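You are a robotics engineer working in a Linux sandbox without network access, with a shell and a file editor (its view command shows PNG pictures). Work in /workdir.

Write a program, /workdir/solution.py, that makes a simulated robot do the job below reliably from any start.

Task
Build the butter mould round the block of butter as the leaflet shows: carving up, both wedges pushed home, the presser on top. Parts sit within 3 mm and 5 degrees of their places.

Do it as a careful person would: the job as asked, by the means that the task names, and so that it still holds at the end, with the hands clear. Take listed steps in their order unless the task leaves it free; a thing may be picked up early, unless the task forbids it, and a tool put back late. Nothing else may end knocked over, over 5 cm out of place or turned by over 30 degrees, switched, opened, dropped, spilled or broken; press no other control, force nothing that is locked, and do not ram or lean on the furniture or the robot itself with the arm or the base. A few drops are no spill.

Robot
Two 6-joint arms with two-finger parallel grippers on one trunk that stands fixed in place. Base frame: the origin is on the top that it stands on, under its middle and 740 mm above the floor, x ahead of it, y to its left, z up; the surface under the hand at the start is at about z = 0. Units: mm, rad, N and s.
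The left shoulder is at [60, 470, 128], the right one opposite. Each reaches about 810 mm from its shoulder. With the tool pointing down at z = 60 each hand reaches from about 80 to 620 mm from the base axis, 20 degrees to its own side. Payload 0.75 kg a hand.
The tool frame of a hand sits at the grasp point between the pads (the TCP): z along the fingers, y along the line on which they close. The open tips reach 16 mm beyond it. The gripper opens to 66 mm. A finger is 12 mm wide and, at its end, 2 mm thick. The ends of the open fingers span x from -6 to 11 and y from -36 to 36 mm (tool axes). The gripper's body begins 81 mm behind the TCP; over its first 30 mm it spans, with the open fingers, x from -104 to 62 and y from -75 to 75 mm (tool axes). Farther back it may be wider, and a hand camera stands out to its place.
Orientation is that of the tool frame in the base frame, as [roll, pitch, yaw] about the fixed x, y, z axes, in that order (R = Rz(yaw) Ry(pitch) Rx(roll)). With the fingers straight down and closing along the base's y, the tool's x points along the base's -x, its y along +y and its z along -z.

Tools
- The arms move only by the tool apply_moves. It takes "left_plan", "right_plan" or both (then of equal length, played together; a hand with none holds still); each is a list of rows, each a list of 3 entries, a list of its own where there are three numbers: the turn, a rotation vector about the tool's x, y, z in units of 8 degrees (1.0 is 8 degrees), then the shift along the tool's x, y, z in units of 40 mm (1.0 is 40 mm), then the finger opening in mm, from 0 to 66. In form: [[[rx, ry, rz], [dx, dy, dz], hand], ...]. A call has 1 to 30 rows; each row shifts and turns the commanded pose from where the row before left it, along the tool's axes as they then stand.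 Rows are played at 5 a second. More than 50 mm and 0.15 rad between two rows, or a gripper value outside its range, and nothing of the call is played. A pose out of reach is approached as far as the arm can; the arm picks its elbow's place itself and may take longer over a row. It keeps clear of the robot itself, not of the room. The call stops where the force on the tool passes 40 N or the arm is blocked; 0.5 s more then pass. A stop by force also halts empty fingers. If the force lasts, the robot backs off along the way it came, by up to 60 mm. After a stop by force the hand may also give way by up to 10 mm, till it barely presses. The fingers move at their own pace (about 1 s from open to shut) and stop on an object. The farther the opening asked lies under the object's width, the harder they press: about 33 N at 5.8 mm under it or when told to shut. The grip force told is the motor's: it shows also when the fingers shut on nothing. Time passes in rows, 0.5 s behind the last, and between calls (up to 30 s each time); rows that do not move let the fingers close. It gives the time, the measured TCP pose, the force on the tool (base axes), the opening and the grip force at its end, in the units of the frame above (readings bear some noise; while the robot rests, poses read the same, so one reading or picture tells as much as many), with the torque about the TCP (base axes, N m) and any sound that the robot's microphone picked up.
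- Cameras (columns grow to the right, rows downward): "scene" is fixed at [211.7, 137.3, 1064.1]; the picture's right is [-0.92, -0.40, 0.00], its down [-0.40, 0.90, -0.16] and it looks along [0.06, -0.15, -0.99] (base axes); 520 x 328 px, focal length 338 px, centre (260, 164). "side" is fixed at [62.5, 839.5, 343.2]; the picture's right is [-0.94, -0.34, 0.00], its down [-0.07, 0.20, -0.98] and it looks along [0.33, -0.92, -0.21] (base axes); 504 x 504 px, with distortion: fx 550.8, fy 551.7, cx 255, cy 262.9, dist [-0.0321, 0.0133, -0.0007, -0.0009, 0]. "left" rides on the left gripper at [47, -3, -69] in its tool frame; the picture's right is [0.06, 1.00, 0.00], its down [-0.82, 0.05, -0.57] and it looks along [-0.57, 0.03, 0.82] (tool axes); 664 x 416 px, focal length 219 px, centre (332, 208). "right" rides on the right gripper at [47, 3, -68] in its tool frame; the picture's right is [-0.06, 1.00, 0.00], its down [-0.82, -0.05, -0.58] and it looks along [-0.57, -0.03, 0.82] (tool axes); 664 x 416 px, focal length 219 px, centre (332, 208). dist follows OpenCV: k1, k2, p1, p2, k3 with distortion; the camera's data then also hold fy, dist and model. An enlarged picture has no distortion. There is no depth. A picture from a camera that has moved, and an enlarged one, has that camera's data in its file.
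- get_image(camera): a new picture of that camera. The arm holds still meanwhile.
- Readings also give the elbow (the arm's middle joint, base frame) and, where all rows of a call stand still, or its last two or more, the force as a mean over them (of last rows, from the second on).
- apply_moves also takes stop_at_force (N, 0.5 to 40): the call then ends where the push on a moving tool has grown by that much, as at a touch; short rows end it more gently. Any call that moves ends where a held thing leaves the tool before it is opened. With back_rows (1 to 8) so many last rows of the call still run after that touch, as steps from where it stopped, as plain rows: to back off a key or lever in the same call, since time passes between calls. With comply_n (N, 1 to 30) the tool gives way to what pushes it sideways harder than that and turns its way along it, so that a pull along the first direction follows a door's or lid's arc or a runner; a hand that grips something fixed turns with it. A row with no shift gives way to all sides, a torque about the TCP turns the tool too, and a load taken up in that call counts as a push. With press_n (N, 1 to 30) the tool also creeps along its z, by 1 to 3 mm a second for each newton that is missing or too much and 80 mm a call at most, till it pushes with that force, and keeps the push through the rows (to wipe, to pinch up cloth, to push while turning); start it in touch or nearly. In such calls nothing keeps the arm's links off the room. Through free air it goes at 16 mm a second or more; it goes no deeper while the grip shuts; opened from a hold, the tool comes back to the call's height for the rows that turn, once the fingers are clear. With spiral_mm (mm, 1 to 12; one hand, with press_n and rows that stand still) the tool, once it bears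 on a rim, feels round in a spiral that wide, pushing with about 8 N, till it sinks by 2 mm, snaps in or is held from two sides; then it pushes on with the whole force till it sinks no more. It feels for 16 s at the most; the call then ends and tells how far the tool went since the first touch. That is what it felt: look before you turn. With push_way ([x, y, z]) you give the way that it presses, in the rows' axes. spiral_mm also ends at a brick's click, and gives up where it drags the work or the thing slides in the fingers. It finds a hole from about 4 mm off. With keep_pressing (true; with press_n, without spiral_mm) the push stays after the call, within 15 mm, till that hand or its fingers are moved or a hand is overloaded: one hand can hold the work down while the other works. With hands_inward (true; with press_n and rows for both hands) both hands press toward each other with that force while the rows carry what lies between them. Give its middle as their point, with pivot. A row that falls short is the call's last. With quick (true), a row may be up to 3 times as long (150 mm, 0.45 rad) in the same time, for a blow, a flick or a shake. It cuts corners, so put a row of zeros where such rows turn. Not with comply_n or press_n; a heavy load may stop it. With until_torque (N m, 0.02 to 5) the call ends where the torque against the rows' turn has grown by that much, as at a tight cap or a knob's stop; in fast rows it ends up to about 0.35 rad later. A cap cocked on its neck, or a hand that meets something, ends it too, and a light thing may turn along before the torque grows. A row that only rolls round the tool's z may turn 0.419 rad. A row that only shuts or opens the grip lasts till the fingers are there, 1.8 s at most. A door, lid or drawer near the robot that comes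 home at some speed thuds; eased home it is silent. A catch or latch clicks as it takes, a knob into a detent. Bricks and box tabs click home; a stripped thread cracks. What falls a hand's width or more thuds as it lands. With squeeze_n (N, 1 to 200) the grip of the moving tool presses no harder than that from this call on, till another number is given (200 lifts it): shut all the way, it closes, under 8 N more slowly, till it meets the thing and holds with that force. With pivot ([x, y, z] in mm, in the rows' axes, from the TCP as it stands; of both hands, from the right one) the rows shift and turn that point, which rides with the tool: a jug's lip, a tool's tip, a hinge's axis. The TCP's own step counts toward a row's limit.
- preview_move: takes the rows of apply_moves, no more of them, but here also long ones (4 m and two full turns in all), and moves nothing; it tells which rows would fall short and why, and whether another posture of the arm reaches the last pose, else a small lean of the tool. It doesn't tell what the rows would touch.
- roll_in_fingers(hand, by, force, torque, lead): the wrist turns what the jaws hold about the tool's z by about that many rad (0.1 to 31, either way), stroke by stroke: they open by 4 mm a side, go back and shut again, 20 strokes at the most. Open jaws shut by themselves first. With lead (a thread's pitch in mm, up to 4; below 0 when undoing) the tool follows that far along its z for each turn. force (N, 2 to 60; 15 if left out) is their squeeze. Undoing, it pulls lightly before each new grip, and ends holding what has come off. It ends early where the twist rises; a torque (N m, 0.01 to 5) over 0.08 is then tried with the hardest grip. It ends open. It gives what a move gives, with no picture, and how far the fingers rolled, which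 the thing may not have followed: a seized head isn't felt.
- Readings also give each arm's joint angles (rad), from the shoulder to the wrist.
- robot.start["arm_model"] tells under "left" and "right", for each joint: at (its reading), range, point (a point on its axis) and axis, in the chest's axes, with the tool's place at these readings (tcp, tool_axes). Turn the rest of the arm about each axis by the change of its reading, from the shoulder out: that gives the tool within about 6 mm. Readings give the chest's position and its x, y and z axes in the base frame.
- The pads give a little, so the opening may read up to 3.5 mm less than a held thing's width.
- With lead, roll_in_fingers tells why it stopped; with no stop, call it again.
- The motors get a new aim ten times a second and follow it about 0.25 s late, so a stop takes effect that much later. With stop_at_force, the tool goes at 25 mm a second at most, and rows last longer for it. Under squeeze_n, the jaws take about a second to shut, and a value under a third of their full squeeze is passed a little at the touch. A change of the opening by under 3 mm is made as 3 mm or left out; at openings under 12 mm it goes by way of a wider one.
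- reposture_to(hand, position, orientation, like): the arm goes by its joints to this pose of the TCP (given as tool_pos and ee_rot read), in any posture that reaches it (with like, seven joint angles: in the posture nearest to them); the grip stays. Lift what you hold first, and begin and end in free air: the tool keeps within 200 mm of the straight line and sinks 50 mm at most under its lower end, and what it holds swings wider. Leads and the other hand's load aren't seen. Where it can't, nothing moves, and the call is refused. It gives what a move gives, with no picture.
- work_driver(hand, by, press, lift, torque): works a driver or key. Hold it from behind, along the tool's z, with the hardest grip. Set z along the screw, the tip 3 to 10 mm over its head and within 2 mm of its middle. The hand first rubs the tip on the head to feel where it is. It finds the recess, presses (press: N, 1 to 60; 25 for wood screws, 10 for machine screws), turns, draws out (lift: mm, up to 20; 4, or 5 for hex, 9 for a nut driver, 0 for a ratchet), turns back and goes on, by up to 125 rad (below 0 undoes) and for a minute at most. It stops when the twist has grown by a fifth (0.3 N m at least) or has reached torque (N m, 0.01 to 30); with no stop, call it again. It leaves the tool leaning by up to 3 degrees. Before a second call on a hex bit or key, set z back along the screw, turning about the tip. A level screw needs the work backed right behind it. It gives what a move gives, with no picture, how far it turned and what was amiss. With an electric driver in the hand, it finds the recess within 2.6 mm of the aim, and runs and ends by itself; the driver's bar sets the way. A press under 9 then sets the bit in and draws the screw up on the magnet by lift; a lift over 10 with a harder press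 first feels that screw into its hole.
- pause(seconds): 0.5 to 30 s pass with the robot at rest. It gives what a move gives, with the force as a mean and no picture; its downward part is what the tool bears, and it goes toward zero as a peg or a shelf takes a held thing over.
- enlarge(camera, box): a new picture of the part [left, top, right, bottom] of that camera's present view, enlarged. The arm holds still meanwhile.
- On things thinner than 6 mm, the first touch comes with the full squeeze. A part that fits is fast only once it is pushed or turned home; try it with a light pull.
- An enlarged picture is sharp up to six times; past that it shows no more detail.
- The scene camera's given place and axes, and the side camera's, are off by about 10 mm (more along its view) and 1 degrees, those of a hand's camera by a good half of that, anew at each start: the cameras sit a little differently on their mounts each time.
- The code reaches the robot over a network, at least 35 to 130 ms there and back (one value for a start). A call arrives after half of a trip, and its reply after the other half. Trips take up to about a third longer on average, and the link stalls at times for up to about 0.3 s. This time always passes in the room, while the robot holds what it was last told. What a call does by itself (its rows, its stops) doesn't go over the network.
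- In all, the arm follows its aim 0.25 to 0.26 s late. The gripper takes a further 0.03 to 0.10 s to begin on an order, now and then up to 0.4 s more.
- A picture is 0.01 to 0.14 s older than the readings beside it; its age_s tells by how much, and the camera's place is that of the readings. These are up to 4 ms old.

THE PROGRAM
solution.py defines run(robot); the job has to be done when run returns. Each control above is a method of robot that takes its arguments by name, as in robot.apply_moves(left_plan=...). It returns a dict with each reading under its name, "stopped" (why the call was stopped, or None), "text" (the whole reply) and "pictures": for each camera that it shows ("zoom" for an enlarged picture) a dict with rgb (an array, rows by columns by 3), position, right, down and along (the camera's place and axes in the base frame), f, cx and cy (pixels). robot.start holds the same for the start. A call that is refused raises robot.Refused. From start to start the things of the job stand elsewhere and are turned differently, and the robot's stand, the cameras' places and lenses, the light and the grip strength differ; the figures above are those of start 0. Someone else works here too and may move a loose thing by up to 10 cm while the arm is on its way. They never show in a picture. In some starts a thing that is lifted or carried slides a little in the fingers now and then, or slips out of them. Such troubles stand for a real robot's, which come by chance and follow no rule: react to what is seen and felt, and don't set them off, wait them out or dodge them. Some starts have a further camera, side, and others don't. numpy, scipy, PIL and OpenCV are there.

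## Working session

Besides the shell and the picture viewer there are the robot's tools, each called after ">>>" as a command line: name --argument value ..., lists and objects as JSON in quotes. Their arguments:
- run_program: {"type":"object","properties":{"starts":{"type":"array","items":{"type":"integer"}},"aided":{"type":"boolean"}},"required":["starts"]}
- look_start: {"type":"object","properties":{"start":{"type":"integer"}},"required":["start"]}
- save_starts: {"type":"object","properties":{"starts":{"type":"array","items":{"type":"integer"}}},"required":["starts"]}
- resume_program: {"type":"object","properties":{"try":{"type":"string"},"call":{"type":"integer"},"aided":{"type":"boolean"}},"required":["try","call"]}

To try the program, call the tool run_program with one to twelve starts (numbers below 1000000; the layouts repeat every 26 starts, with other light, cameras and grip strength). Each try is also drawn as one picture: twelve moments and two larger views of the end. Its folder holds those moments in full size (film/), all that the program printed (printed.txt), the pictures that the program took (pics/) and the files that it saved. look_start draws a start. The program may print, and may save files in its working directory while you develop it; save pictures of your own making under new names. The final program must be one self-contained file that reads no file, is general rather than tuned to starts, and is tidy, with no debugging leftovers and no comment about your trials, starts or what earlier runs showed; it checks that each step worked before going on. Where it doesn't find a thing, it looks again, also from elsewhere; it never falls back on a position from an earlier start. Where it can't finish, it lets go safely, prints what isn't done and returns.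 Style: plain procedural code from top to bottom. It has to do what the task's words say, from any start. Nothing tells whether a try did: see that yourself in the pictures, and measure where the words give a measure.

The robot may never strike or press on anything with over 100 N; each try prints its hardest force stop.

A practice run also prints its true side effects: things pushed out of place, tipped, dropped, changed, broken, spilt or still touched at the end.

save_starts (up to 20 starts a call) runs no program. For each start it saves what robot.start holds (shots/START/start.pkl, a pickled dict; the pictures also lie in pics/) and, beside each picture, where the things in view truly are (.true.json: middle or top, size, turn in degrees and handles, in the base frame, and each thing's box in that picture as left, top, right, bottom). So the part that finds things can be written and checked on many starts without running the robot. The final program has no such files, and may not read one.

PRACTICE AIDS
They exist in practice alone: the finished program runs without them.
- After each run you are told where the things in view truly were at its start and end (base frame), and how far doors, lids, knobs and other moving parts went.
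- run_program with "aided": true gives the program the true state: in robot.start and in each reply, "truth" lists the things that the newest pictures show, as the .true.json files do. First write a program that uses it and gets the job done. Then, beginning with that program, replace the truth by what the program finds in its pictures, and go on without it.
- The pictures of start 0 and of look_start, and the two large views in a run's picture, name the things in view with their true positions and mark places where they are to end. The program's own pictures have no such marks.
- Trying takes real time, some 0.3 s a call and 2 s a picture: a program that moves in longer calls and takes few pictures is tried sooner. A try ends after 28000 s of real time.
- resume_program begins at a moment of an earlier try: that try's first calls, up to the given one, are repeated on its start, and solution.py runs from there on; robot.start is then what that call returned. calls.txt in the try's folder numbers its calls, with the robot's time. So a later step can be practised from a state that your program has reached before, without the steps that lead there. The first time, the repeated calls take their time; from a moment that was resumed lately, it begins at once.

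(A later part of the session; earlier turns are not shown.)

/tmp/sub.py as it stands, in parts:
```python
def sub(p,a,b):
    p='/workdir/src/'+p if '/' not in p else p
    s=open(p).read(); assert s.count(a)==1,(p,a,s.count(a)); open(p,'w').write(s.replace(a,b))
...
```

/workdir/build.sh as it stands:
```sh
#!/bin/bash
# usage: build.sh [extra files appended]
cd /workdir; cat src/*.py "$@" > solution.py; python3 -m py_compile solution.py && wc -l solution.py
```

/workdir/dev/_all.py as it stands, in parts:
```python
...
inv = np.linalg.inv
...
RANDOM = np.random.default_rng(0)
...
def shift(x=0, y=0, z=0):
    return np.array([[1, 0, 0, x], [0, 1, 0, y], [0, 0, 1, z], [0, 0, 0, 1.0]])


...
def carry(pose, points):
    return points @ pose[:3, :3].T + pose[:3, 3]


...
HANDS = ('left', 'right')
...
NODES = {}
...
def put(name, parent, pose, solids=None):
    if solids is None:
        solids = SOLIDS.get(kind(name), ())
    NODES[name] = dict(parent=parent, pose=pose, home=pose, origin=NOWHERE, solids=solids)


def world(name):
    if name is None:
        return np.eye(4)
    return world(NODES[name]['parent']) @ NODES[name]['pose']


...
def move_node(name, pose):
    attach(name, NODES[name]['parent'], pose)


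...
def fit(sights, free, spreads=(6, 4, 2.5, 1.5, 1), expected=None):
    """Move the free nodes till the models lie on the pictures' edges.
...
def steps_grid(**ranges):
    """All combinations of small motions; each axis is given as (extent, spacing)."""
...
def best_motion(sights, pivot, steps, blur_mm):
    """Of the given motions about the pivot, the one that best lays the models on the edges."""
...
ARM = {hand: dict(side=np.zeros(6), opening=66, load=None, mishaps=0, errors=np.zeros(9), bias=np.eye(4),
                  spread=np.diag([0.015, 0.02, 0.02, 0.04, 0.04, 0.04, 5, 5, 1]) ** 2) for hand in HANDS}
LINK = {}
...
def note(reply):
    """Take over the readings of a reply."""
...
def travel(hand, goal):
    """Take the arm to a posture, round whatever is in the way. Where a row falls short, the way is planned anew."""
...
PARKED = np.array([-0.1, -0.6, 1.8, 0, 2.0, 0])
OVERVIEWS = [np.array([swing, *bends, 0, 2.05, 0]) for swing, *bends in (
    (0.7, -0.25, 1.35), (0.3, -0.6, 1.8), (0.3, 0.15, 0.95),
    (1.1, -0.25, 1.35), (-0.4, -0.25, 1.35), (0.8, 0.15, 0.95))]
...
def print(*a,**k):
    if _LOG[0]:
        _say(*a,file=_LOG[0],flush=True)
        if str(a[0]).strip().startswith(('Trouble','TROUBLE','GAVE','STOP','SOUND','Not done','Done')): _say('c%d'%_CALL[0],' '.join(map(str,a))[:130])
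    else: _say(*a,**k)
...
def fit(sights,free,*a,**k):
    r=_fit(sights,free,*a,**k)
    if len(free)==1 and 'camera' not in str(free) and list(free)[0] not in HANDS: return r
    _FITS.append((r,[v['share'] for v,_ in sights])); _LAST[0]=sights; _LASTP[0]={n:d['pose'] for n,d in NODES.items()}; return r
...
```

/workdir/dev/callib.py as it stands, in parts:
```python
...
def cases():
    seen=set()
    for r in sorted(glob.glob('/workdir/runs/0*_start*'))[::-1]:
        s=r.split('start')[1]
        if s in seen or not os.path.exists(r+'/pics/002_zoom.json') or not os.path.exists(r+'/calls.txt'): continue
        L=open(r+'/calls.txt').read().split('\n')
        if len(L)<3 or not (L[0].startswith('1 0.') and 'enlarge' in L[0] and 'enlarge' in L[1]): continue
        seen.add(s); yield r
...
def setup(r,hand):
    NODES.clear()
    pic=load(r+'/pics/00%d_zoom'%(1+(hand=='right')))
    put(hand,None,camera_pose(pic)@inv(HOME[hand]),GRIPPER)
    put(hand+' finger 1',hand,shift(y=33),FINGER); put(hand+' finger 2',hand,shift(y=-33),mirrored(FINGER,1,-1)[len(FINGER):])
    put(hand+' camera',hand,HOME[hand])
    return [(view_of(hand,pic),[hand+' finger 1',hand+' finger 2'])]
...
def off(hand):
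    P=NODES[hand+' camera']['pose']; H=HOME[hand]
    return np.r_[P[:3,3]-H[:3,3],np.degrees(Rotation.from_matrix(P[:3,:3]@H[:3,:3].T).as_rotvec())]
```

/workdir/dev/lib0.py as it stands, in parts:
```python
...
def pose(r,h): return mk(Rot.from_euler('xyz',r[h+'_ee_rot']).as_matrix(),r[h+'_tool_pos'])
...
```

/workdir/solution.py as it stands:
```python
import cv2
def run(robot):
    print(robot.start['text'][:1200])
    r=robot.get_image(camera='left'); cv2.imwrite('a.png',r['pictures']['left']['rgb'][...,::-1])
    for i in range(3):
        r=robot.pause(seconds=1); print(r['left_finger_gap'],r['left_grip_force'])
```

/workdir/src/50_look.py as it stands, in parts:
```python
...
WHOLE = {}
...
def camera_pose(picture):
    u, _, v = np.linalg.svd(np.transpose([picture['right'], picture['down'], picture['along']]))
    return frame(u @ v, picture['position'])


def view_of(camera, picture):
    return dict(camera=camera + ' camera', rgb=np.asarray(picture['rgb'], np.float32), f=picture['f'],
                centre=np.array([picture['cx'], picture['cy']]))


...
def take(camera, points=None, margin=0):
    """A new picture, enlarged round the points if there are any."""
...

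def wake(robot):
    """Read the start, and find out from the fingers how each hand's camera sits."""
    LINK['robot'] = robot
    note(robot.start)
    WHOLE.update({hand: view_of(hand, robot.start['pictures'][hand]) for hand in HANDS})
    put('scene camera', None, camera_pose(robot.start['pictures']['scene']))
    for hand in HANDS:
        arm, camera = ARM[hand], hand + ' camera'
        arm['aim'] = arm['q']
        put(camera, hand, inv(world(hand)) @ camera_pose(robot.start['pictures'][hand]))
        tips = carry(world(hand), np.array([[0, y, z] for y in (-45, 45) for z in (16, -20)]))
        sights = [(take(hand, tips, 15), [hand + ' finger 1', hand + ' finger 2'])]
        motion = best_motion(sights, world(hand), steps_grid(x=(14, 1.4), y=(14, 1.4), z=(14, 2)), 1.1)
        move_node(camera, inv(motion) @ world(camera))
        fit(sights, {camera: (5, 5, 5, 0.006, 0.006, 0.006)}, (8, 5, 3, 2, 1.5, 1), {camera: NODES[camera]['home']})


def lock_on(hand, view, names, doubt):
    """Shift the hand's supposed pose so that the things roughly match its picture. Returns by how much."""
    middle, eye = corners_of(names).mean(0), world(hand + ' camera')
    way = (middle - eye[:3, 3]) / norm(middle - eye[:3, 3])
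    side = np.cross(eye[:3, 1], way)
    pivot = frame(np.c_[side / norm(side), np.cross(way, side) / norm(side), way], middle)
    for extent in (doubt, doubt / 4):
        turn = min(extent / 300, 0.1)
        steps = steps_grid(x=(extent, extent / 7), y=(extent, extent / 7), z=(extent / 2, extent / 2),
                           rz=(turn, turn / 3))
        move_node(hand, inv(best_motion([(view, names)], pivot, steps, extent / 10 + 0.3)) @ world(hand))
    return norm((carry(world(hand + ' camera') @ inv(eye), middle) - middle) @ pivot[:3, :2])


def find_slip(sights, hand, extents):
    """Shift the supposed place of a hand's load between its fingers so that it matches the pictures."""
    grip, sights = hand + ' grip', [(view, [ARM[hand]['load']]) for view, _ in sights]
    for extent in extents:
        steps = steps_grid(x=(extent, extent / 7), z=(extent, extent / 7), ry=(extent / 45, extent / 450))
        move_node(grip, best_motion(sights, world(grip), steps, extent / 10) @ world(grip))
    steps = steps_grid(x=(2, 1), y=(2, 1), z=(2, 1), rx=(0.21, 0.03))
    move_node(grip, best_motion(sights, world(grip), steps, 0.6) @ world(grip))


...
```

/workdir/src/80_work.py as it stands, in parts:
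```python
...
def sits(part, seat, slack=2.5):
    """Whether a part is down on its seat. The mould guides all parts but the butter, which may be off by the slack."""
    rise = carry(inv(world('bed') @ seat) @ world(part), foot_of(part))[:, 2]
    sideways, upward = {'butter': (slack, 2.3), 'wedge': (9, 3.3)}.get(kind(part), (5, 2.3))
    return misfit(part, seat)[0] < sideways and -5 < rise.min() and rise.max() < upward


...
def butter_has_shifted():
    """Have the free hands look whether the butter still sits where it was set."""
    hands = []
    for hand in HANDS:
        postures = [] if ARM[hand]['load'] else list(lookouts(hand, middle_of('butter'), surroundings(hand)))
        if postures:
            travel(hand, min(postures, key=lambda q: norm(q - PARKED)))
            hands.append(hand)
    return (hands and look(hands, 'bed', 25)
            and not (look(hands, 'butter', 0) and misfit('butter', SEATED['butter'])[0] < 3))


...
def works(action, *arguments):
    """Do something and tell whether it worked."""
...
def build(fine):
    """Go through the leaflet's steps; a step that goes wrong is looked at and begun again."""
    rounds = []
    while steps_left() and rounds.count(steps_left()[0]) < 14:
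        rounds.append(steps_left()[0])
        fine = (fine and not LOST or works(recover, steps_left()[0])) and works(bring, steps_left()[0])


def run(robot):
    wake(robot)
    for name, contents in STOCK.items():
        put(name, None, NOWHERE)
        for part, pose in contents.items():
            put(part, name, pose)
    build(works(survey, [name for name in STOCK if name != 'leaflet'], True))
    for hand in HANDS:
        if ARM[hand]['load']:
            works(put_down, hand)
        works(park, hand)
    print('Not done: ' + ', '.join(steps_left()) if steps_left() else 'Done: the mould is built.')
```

View /workdir/b0.jpg

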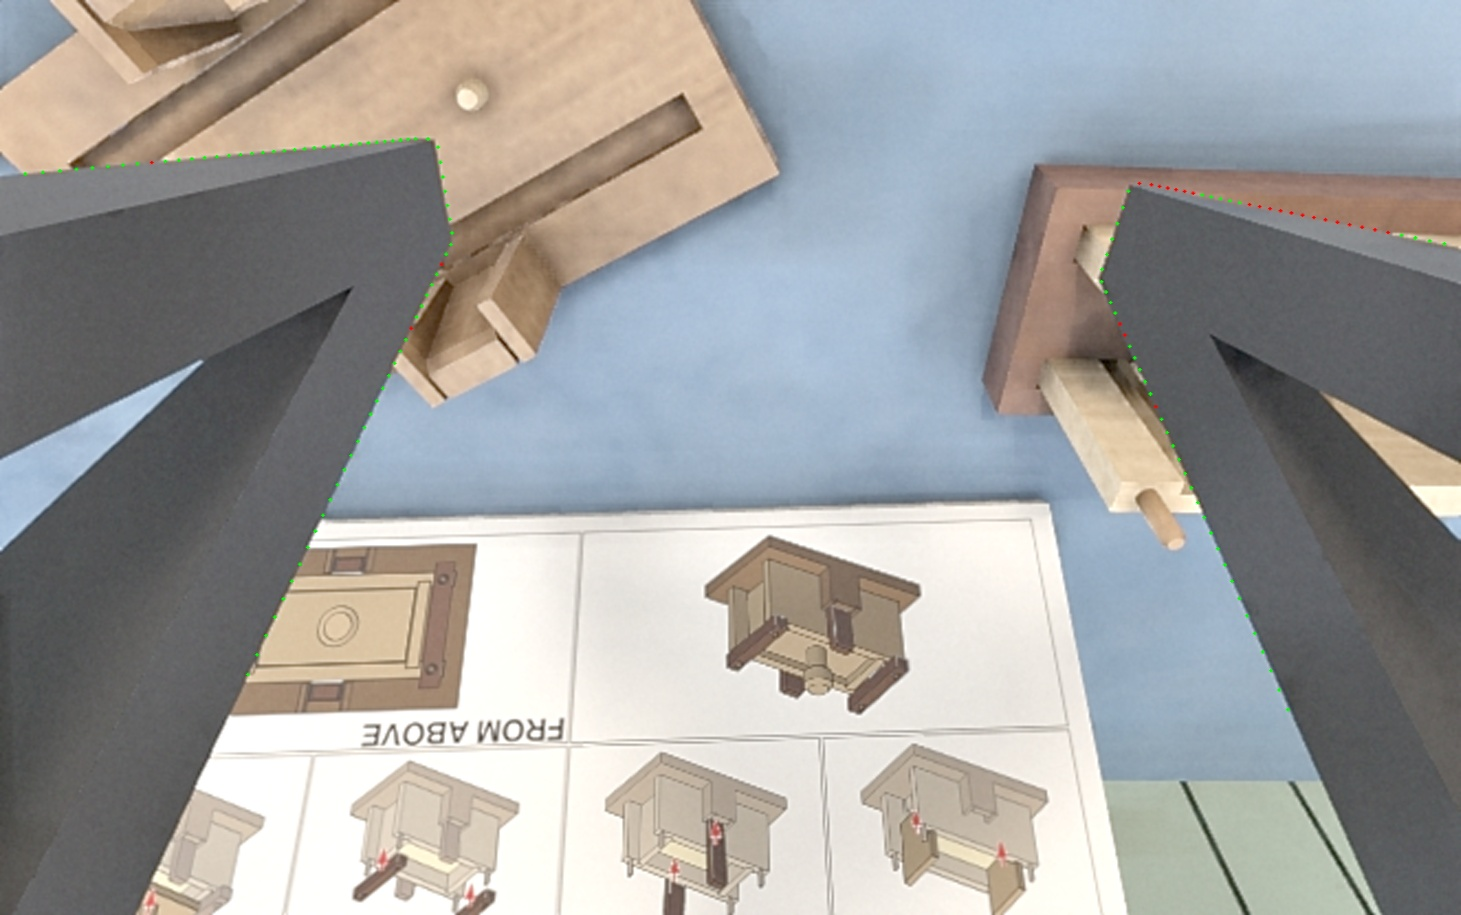

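```bash
cd /workdir; cat /tmp/sub.py; cat > /tmp/e1.py <<'E'
exec(open('/tmp/sub.py').read())
f='/workdir/src/50_look.py'
s=open(f).read()
a=s.index('def wake(robot):'); b=s.index('def lock_on(')
new='''def wake(robot):
    """Read the start."""
    LINK['robot'] = robot
    note(robot.start)
    WHOLE.update({hand: view_of(hand, robot.start['pictures'][hand]) for hand in HANDS})
    put('scene camera', None, camera_pose(robot.start['pictures']['scene']))
    for hand in HANDS:
        ARM[hand]['aim'] = ARM[hand]['q']
        put(hand + ' camera', hand, inv(world(hand)) @ camera_pose(robot.start['pictures'][hand]))


def fit_mount(hand, view):
    """Find out from the fingers in a picture how a hand's camera sits. Returns how well that fits, and the pose."""
    camera, sights = hand + ' camera', [(view, [hand + ' finger 1', hand + ' finger 2'])]
    node, steps = NODES[camera], steps_grid(x=(14, 1.4), y=(14, 1.4), z=(14, 2))
    best = (0, node['home'])
    for attempt in range(90):
        if attempt % 3:
            node['pose'] = shift(*RANDOM.normal(0, 2, 3)) @ best[1]
        else:
            node['pose'] = shift(*RANDOM.normal(0, min(attempt, 9), 3)) @ node['home']
            move_node(camera, inv(best_motion(sights, world(hand), steps, 1.1)) @ world(camera))
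        share = fit(sights, {camera: (5, 5, 5, 0.006, 0.006, 0.006)}, (8, 5, 3, 2, 1.5, 1), {camera: node['home']})
        best = max(best, (share['all'], node['pose']), key=lambda pair: pair[0])
        if best[0] > 0.85:
            break
    return best


def find_mount(hand):
    """Find out how a hand's camera sits; where the fingers show badly, also against other backgrounds."""
    fits = []
    for posture in (PARKED, OVERVIEWS[0], None):
        tips = carry(world(hand), np.array([[0, y, z] for y in (-45, 45) for z in (16, -20)]))
        fits.append(fit_mount(hand, take(hand, tips, 15)))
        share, NODES[hand + ' camera']['pose'] = max(fits, key=lambda pair: pair[0])
        if share > 0.8 or posture is None:
            return
        travel(hand, posture)


'''
open(f,'w').write(s[:a]+new+s[b:])
sub('/workdir/src/80_work.py',"""    build(works(survey, [name""","""    for hand in HANDS:
        works(find_mount, hand)
    build(works(survey, [name""")
E
python3 /tmp/e1.py; ./mkall.sh; cat > /tmp/cal5.py <<'E'
exec(open('/workdir/dev/callib.py').read())
rows=[]
for r in cases():
    for h in HANDS:
        s=setup(r,h); t=time.time(); sh,P=fit_mount(h,s[0][0]); NODES[h+' camera']['pose']=P; rows.append((sh,r[14:],h,off(h),round(time.time()-t,1)))
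rows.sort(key=lambda x:x[0])
for x in rows[:8]+[x for x in rows if x[1].endswith('t20')]: print('%.2f'%x[0],*x[1:])
for k in range(8):
    for r in ('046_start20','037_start182'):
        s=setup('/workdir/runs/'+r,'left'); t=time.time(); print('%.2f %.1fs'%(fit_mount('left',s[0][0])[0],time.time()-t),end=' | ')
E
python3 /tmp/cal5.py
```

```text
def sub(p,a,b):
    p='/workdir/src/'+p if '/' not in p else p
    s=open(p).read(); assert s.count(a)==1,(p,a,s.count(a)); open(p,'w').write(s.replace(a,b))
def cut(p,a,b,new):
    p='/workdir/src/'+p if '/' not in p else p
    s=open(p).read(); i=s.index(a); j=s.index(b,i) if b else len(s); open(p,'w').write(s[:i]+new+s[j:])
0.78 037_start182 left [-13.9  -3.    9.8  -0.4   0.1  -0.2] 4.0
0.80 034_start105 left [-1.5  0.4  0.2 -0.1  0.2 -0. ] 4.2
0.83 040_start208 left [-2.7  0.2  3.1 -0.3  0.1 -0.3] 3.8
0.85 040_start215 left [ 5.5  2.2  7.  -0.1 -0.2 -0.1] 0.6
0.86 045_start19 left [ 1.3 -1.9  2.8 -0.3  0.5  0.1] 0.1
0.86 034_start159 left [-6.1 -0.8  7.5 -0.6  0.  -0.1] 0.1
0.86 037_start184 left [-3.2  4.  -5.5 -0.2  0.2 -0.4] 0.1
0.87 033_start132 left [ 6.   6.1  0.6 -0.2  0.6  0.1] 0.1
0.89 046_start20 right [-6.8 -0.7  0.6  0.   0.2 -0.1] 0.1
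0.94 046_start20 left [-4.  -0.3 19.2  0.3  0.1 -0.3] 0.4
0.94 0.3s | 0.79 4.3s | 0.94 0.7s | 0.78 4.4s | 0.94 0.5s | 0.79 4.2s | 0.94 0.6s | 0.79 4.1s | 0.94 0.3s | 0.78 4.2s | 0.94 0.2s | 0.79 4.1s | 0.87 0.4s | 0.78 4.2s | 0.94 0.4s | 0.78 4.1s | 
```

```bash
cd /workdir; python3 - <<'E'
exec(open('/tmp/sub.py').read())
sub('50_look.py',"        if best[0] > 0.85:\n            break\n    return best","        if best[0] > 0.85 and attempt > 4:\n            break\n    return best")
E
for r in 019 023 033 037 040 044 045; do echo -n "$r ($(ls -d runs/${r}_* | wc -l)): "; cat runs/${r}_*/printed.txt | grep -o -E "the [a-z ]+ (slipped|is not where)" | sort | uniq -c | tr -s ' ' | tr '\n' ';'; echo; done
```

```text
019 (3): 
023 (12):  2 the butter slipped; 1 the plate is not where; 4 the side board is not where; 1 the side board slipped;
033 (12):  1 the butter slipped; 1 the tie bar is not where;
037 (12):  1 the plate is not where;
040 (12):  1 the butter is not where; 1 the butter slipped; 2 the end board slipped; 1 the plate is not where; 1 the presser is not where; 2 the presser slipped;
044 (12):  1 the plate slipped; 1 the side board slipped; 1 the tie bar slipped; 1 the wedge is not where;
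045 (12):  1 the plate is not where; 1 the plate slipped; 1 the presser slipped; 1 the side board slipped; 2 the tie bar slipped; 1 the wedge is not where; 1 the wedge slipped;
```

```bash
cd /workdir; grep -l "end board slipped" runs/*/printed.txt; for f in $(grep -l "end board slipped" runs/040*/log.txt); do echo $f; grep -A8 "end board slipped" $f | cut -c1-170; done; cat dev/drop.py; grep -h "slipped" runs/0{31,34}_*/printed.txt | grep -o "the [a-z ]* slipped" | sort | uniq -c
```

```text
runs/040_start208/printed.txt
runs/040_start218/printed.txt
runs/040_start208/log.txt
Trouble: the end board slipped out of the right hand
LOSTAT end board 2 [479.7 -213.7 40.1|-0.9 0.2 -94.8] from [480.7 -212.7 8.0|-0.0 0.0 -95.1]
SEARCH scene camera 1 missing [] ('slab', '[209.7 286.2 -0.0|-0.0 -0.0 -92.0]')
LOCATE c361 end board 2 0.95 3 [ 480.  -215.8   54.5] yaw -94 tilt 15 z 7..102 10s TRUTH [431.0, -211.0, 48.0] -4.0 0 [8.0, 87.0] TRUTH [483.0, -217.0, 55.0] -4.0 15 [8.0
LOCATE c383 end board 2 0.93 4 [ 480.  -215.8   54.7] yaw 86 tilt 15 z 7..102 9s TRUTH [431.0, -211.0, 48.0] -4.0 0 [8.0, 87.0] TRUTH [483.0, -217.0, 55.0] -4.0 15 [8.0, 
PLAN c383 end board 2 right 1.2 at[11. -0. 72.] z[ 0.5  0.  -0.9] x[-0.9  0.  -0.5] 6s
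  look047 c386  0.95 v0.92 r[0.0 0.7 -0.2|-0.0 -0.1 -0.1] go 0.4+1 0.4-3
  look048 c388  0.94 v0.95 go 0.8+2
  look049 c390  0.89 v0.93 go 0.7+0
runs/040_start218/log.txt
Trouble: the end board slipped out of the right hand
LOSTAT end board 1 [444.7 -113.8 30.1|0.1 0.1 -112.1] from [446.2 -112.6 8.0|-0.1 0.2 -111.9]
SEARCH scene camera 1 missing [] ('slab', '[271.6 412.7 -0.0|-0.0 0.0 -67.8]')
LOCATE c314 end board 1 0.94 3 [ 444.2 -113.4   47.4] yaw 68 tilt 0 z 8..87 9s TRUTH [440.0, -112.0, 48.0] -22.0 0 [8.0, 87.0] TRUTH [333.0, 36.0, 58.0] -6.0 0 [18.0, 97.
LOCATE c336 end board 1 0.91 4 [ 443.7 -113.6   47.5] yaw -112 tilt 0 z 8..87 8s TRUTH [440.0, -112.0, 48.0] -22.0 0 [8.0, 87.0] TRUTH [333.0, 36.0, 58.0] -6.0 0 [18.0, 9
PLAN c336 end board 1 right 0.6 at[ 0. -0. 72.] z[-0.3 -0.  -0.9] x[ 0.9  0.  -0.3] 7s
  look044 c339  0.93 v0.95 r[0.3 0.4 0.9|-0.1 -0.0 0.1] go 0.4-0 0.8-5
  look045 c341  0.92 v0.95 go 0.8+0
  look046 c343  0.90 v0.93 go 1.2+2
# practice harness: opens the jaws under way, once for each listed kind
_DROP=dict(left=None,right=None); _NOW=[0]; _RNG=[None]
_pick_up=pick_up; _take_hold=take_hold
def take_hold(hand,part,grasp):
    _take_hold(hand,part,grasp)
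    if _RNG[0] is None: _RNG[0]=np.random.default_rng(int(abs(world('bed')[0,3]*977)))
    if kind(part) in DROPS and part not in FALLEN and base_of(part)==hand and not ARM[OTHER[hand]]['load']:
        DROPS.remove(kind(part)); _DROP[hand]=_NOW[0]+_RNG[0].uniform(2.5,11); print('  ARMED',part,'%.1f'%(_DROP[hand]-_NOW[0]))
_getattr=_Robot.__getattr__
def _ga(s,n):
    f=_getattr(s,n)
    def call(**k):
        for h in HANDS:
            if not ARM[h]['load']: _DROP[h]=None
            elif n=='apply_moves' and _DROP[h] is not None and h+'_plan' in k:
                rows=k[h+'_plan']; i=max(0,int((_DROP[h]-_NOW[0])/0.2))
                if i<len(rows):
                    k[h+'_plan']=[r if j<i else [r[0],r[1],min(66,ARM[h]['grasp']['width']+10)] for j,r in enumerate(rows)]
        rep=f(**k); _NOW[0]=rep.get('t',_NOW[0]); return rep
    return call
_Robot.__getattr__=_ga
     17 the butter slipped
     18 the plate slipped
     25 the side board slipped
```

```bash
cd /workdir; cat >> dev/dbg.py <<'E'
_fit_mount=fit_mount
def fit_mount(hand,view):
    r=_fit_mount(hand,view); print('MOUNT',hand,'%.2f'%r[0],r[1][:3,3]-NODES[hand+' camera']['home'][:3,3]); return r
E
./build.sh dev/dbg.py; df -h /workdir | tail -1
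```

```text
2289 solution.py
/dev/vda        252G   14G   68G  17% /
```

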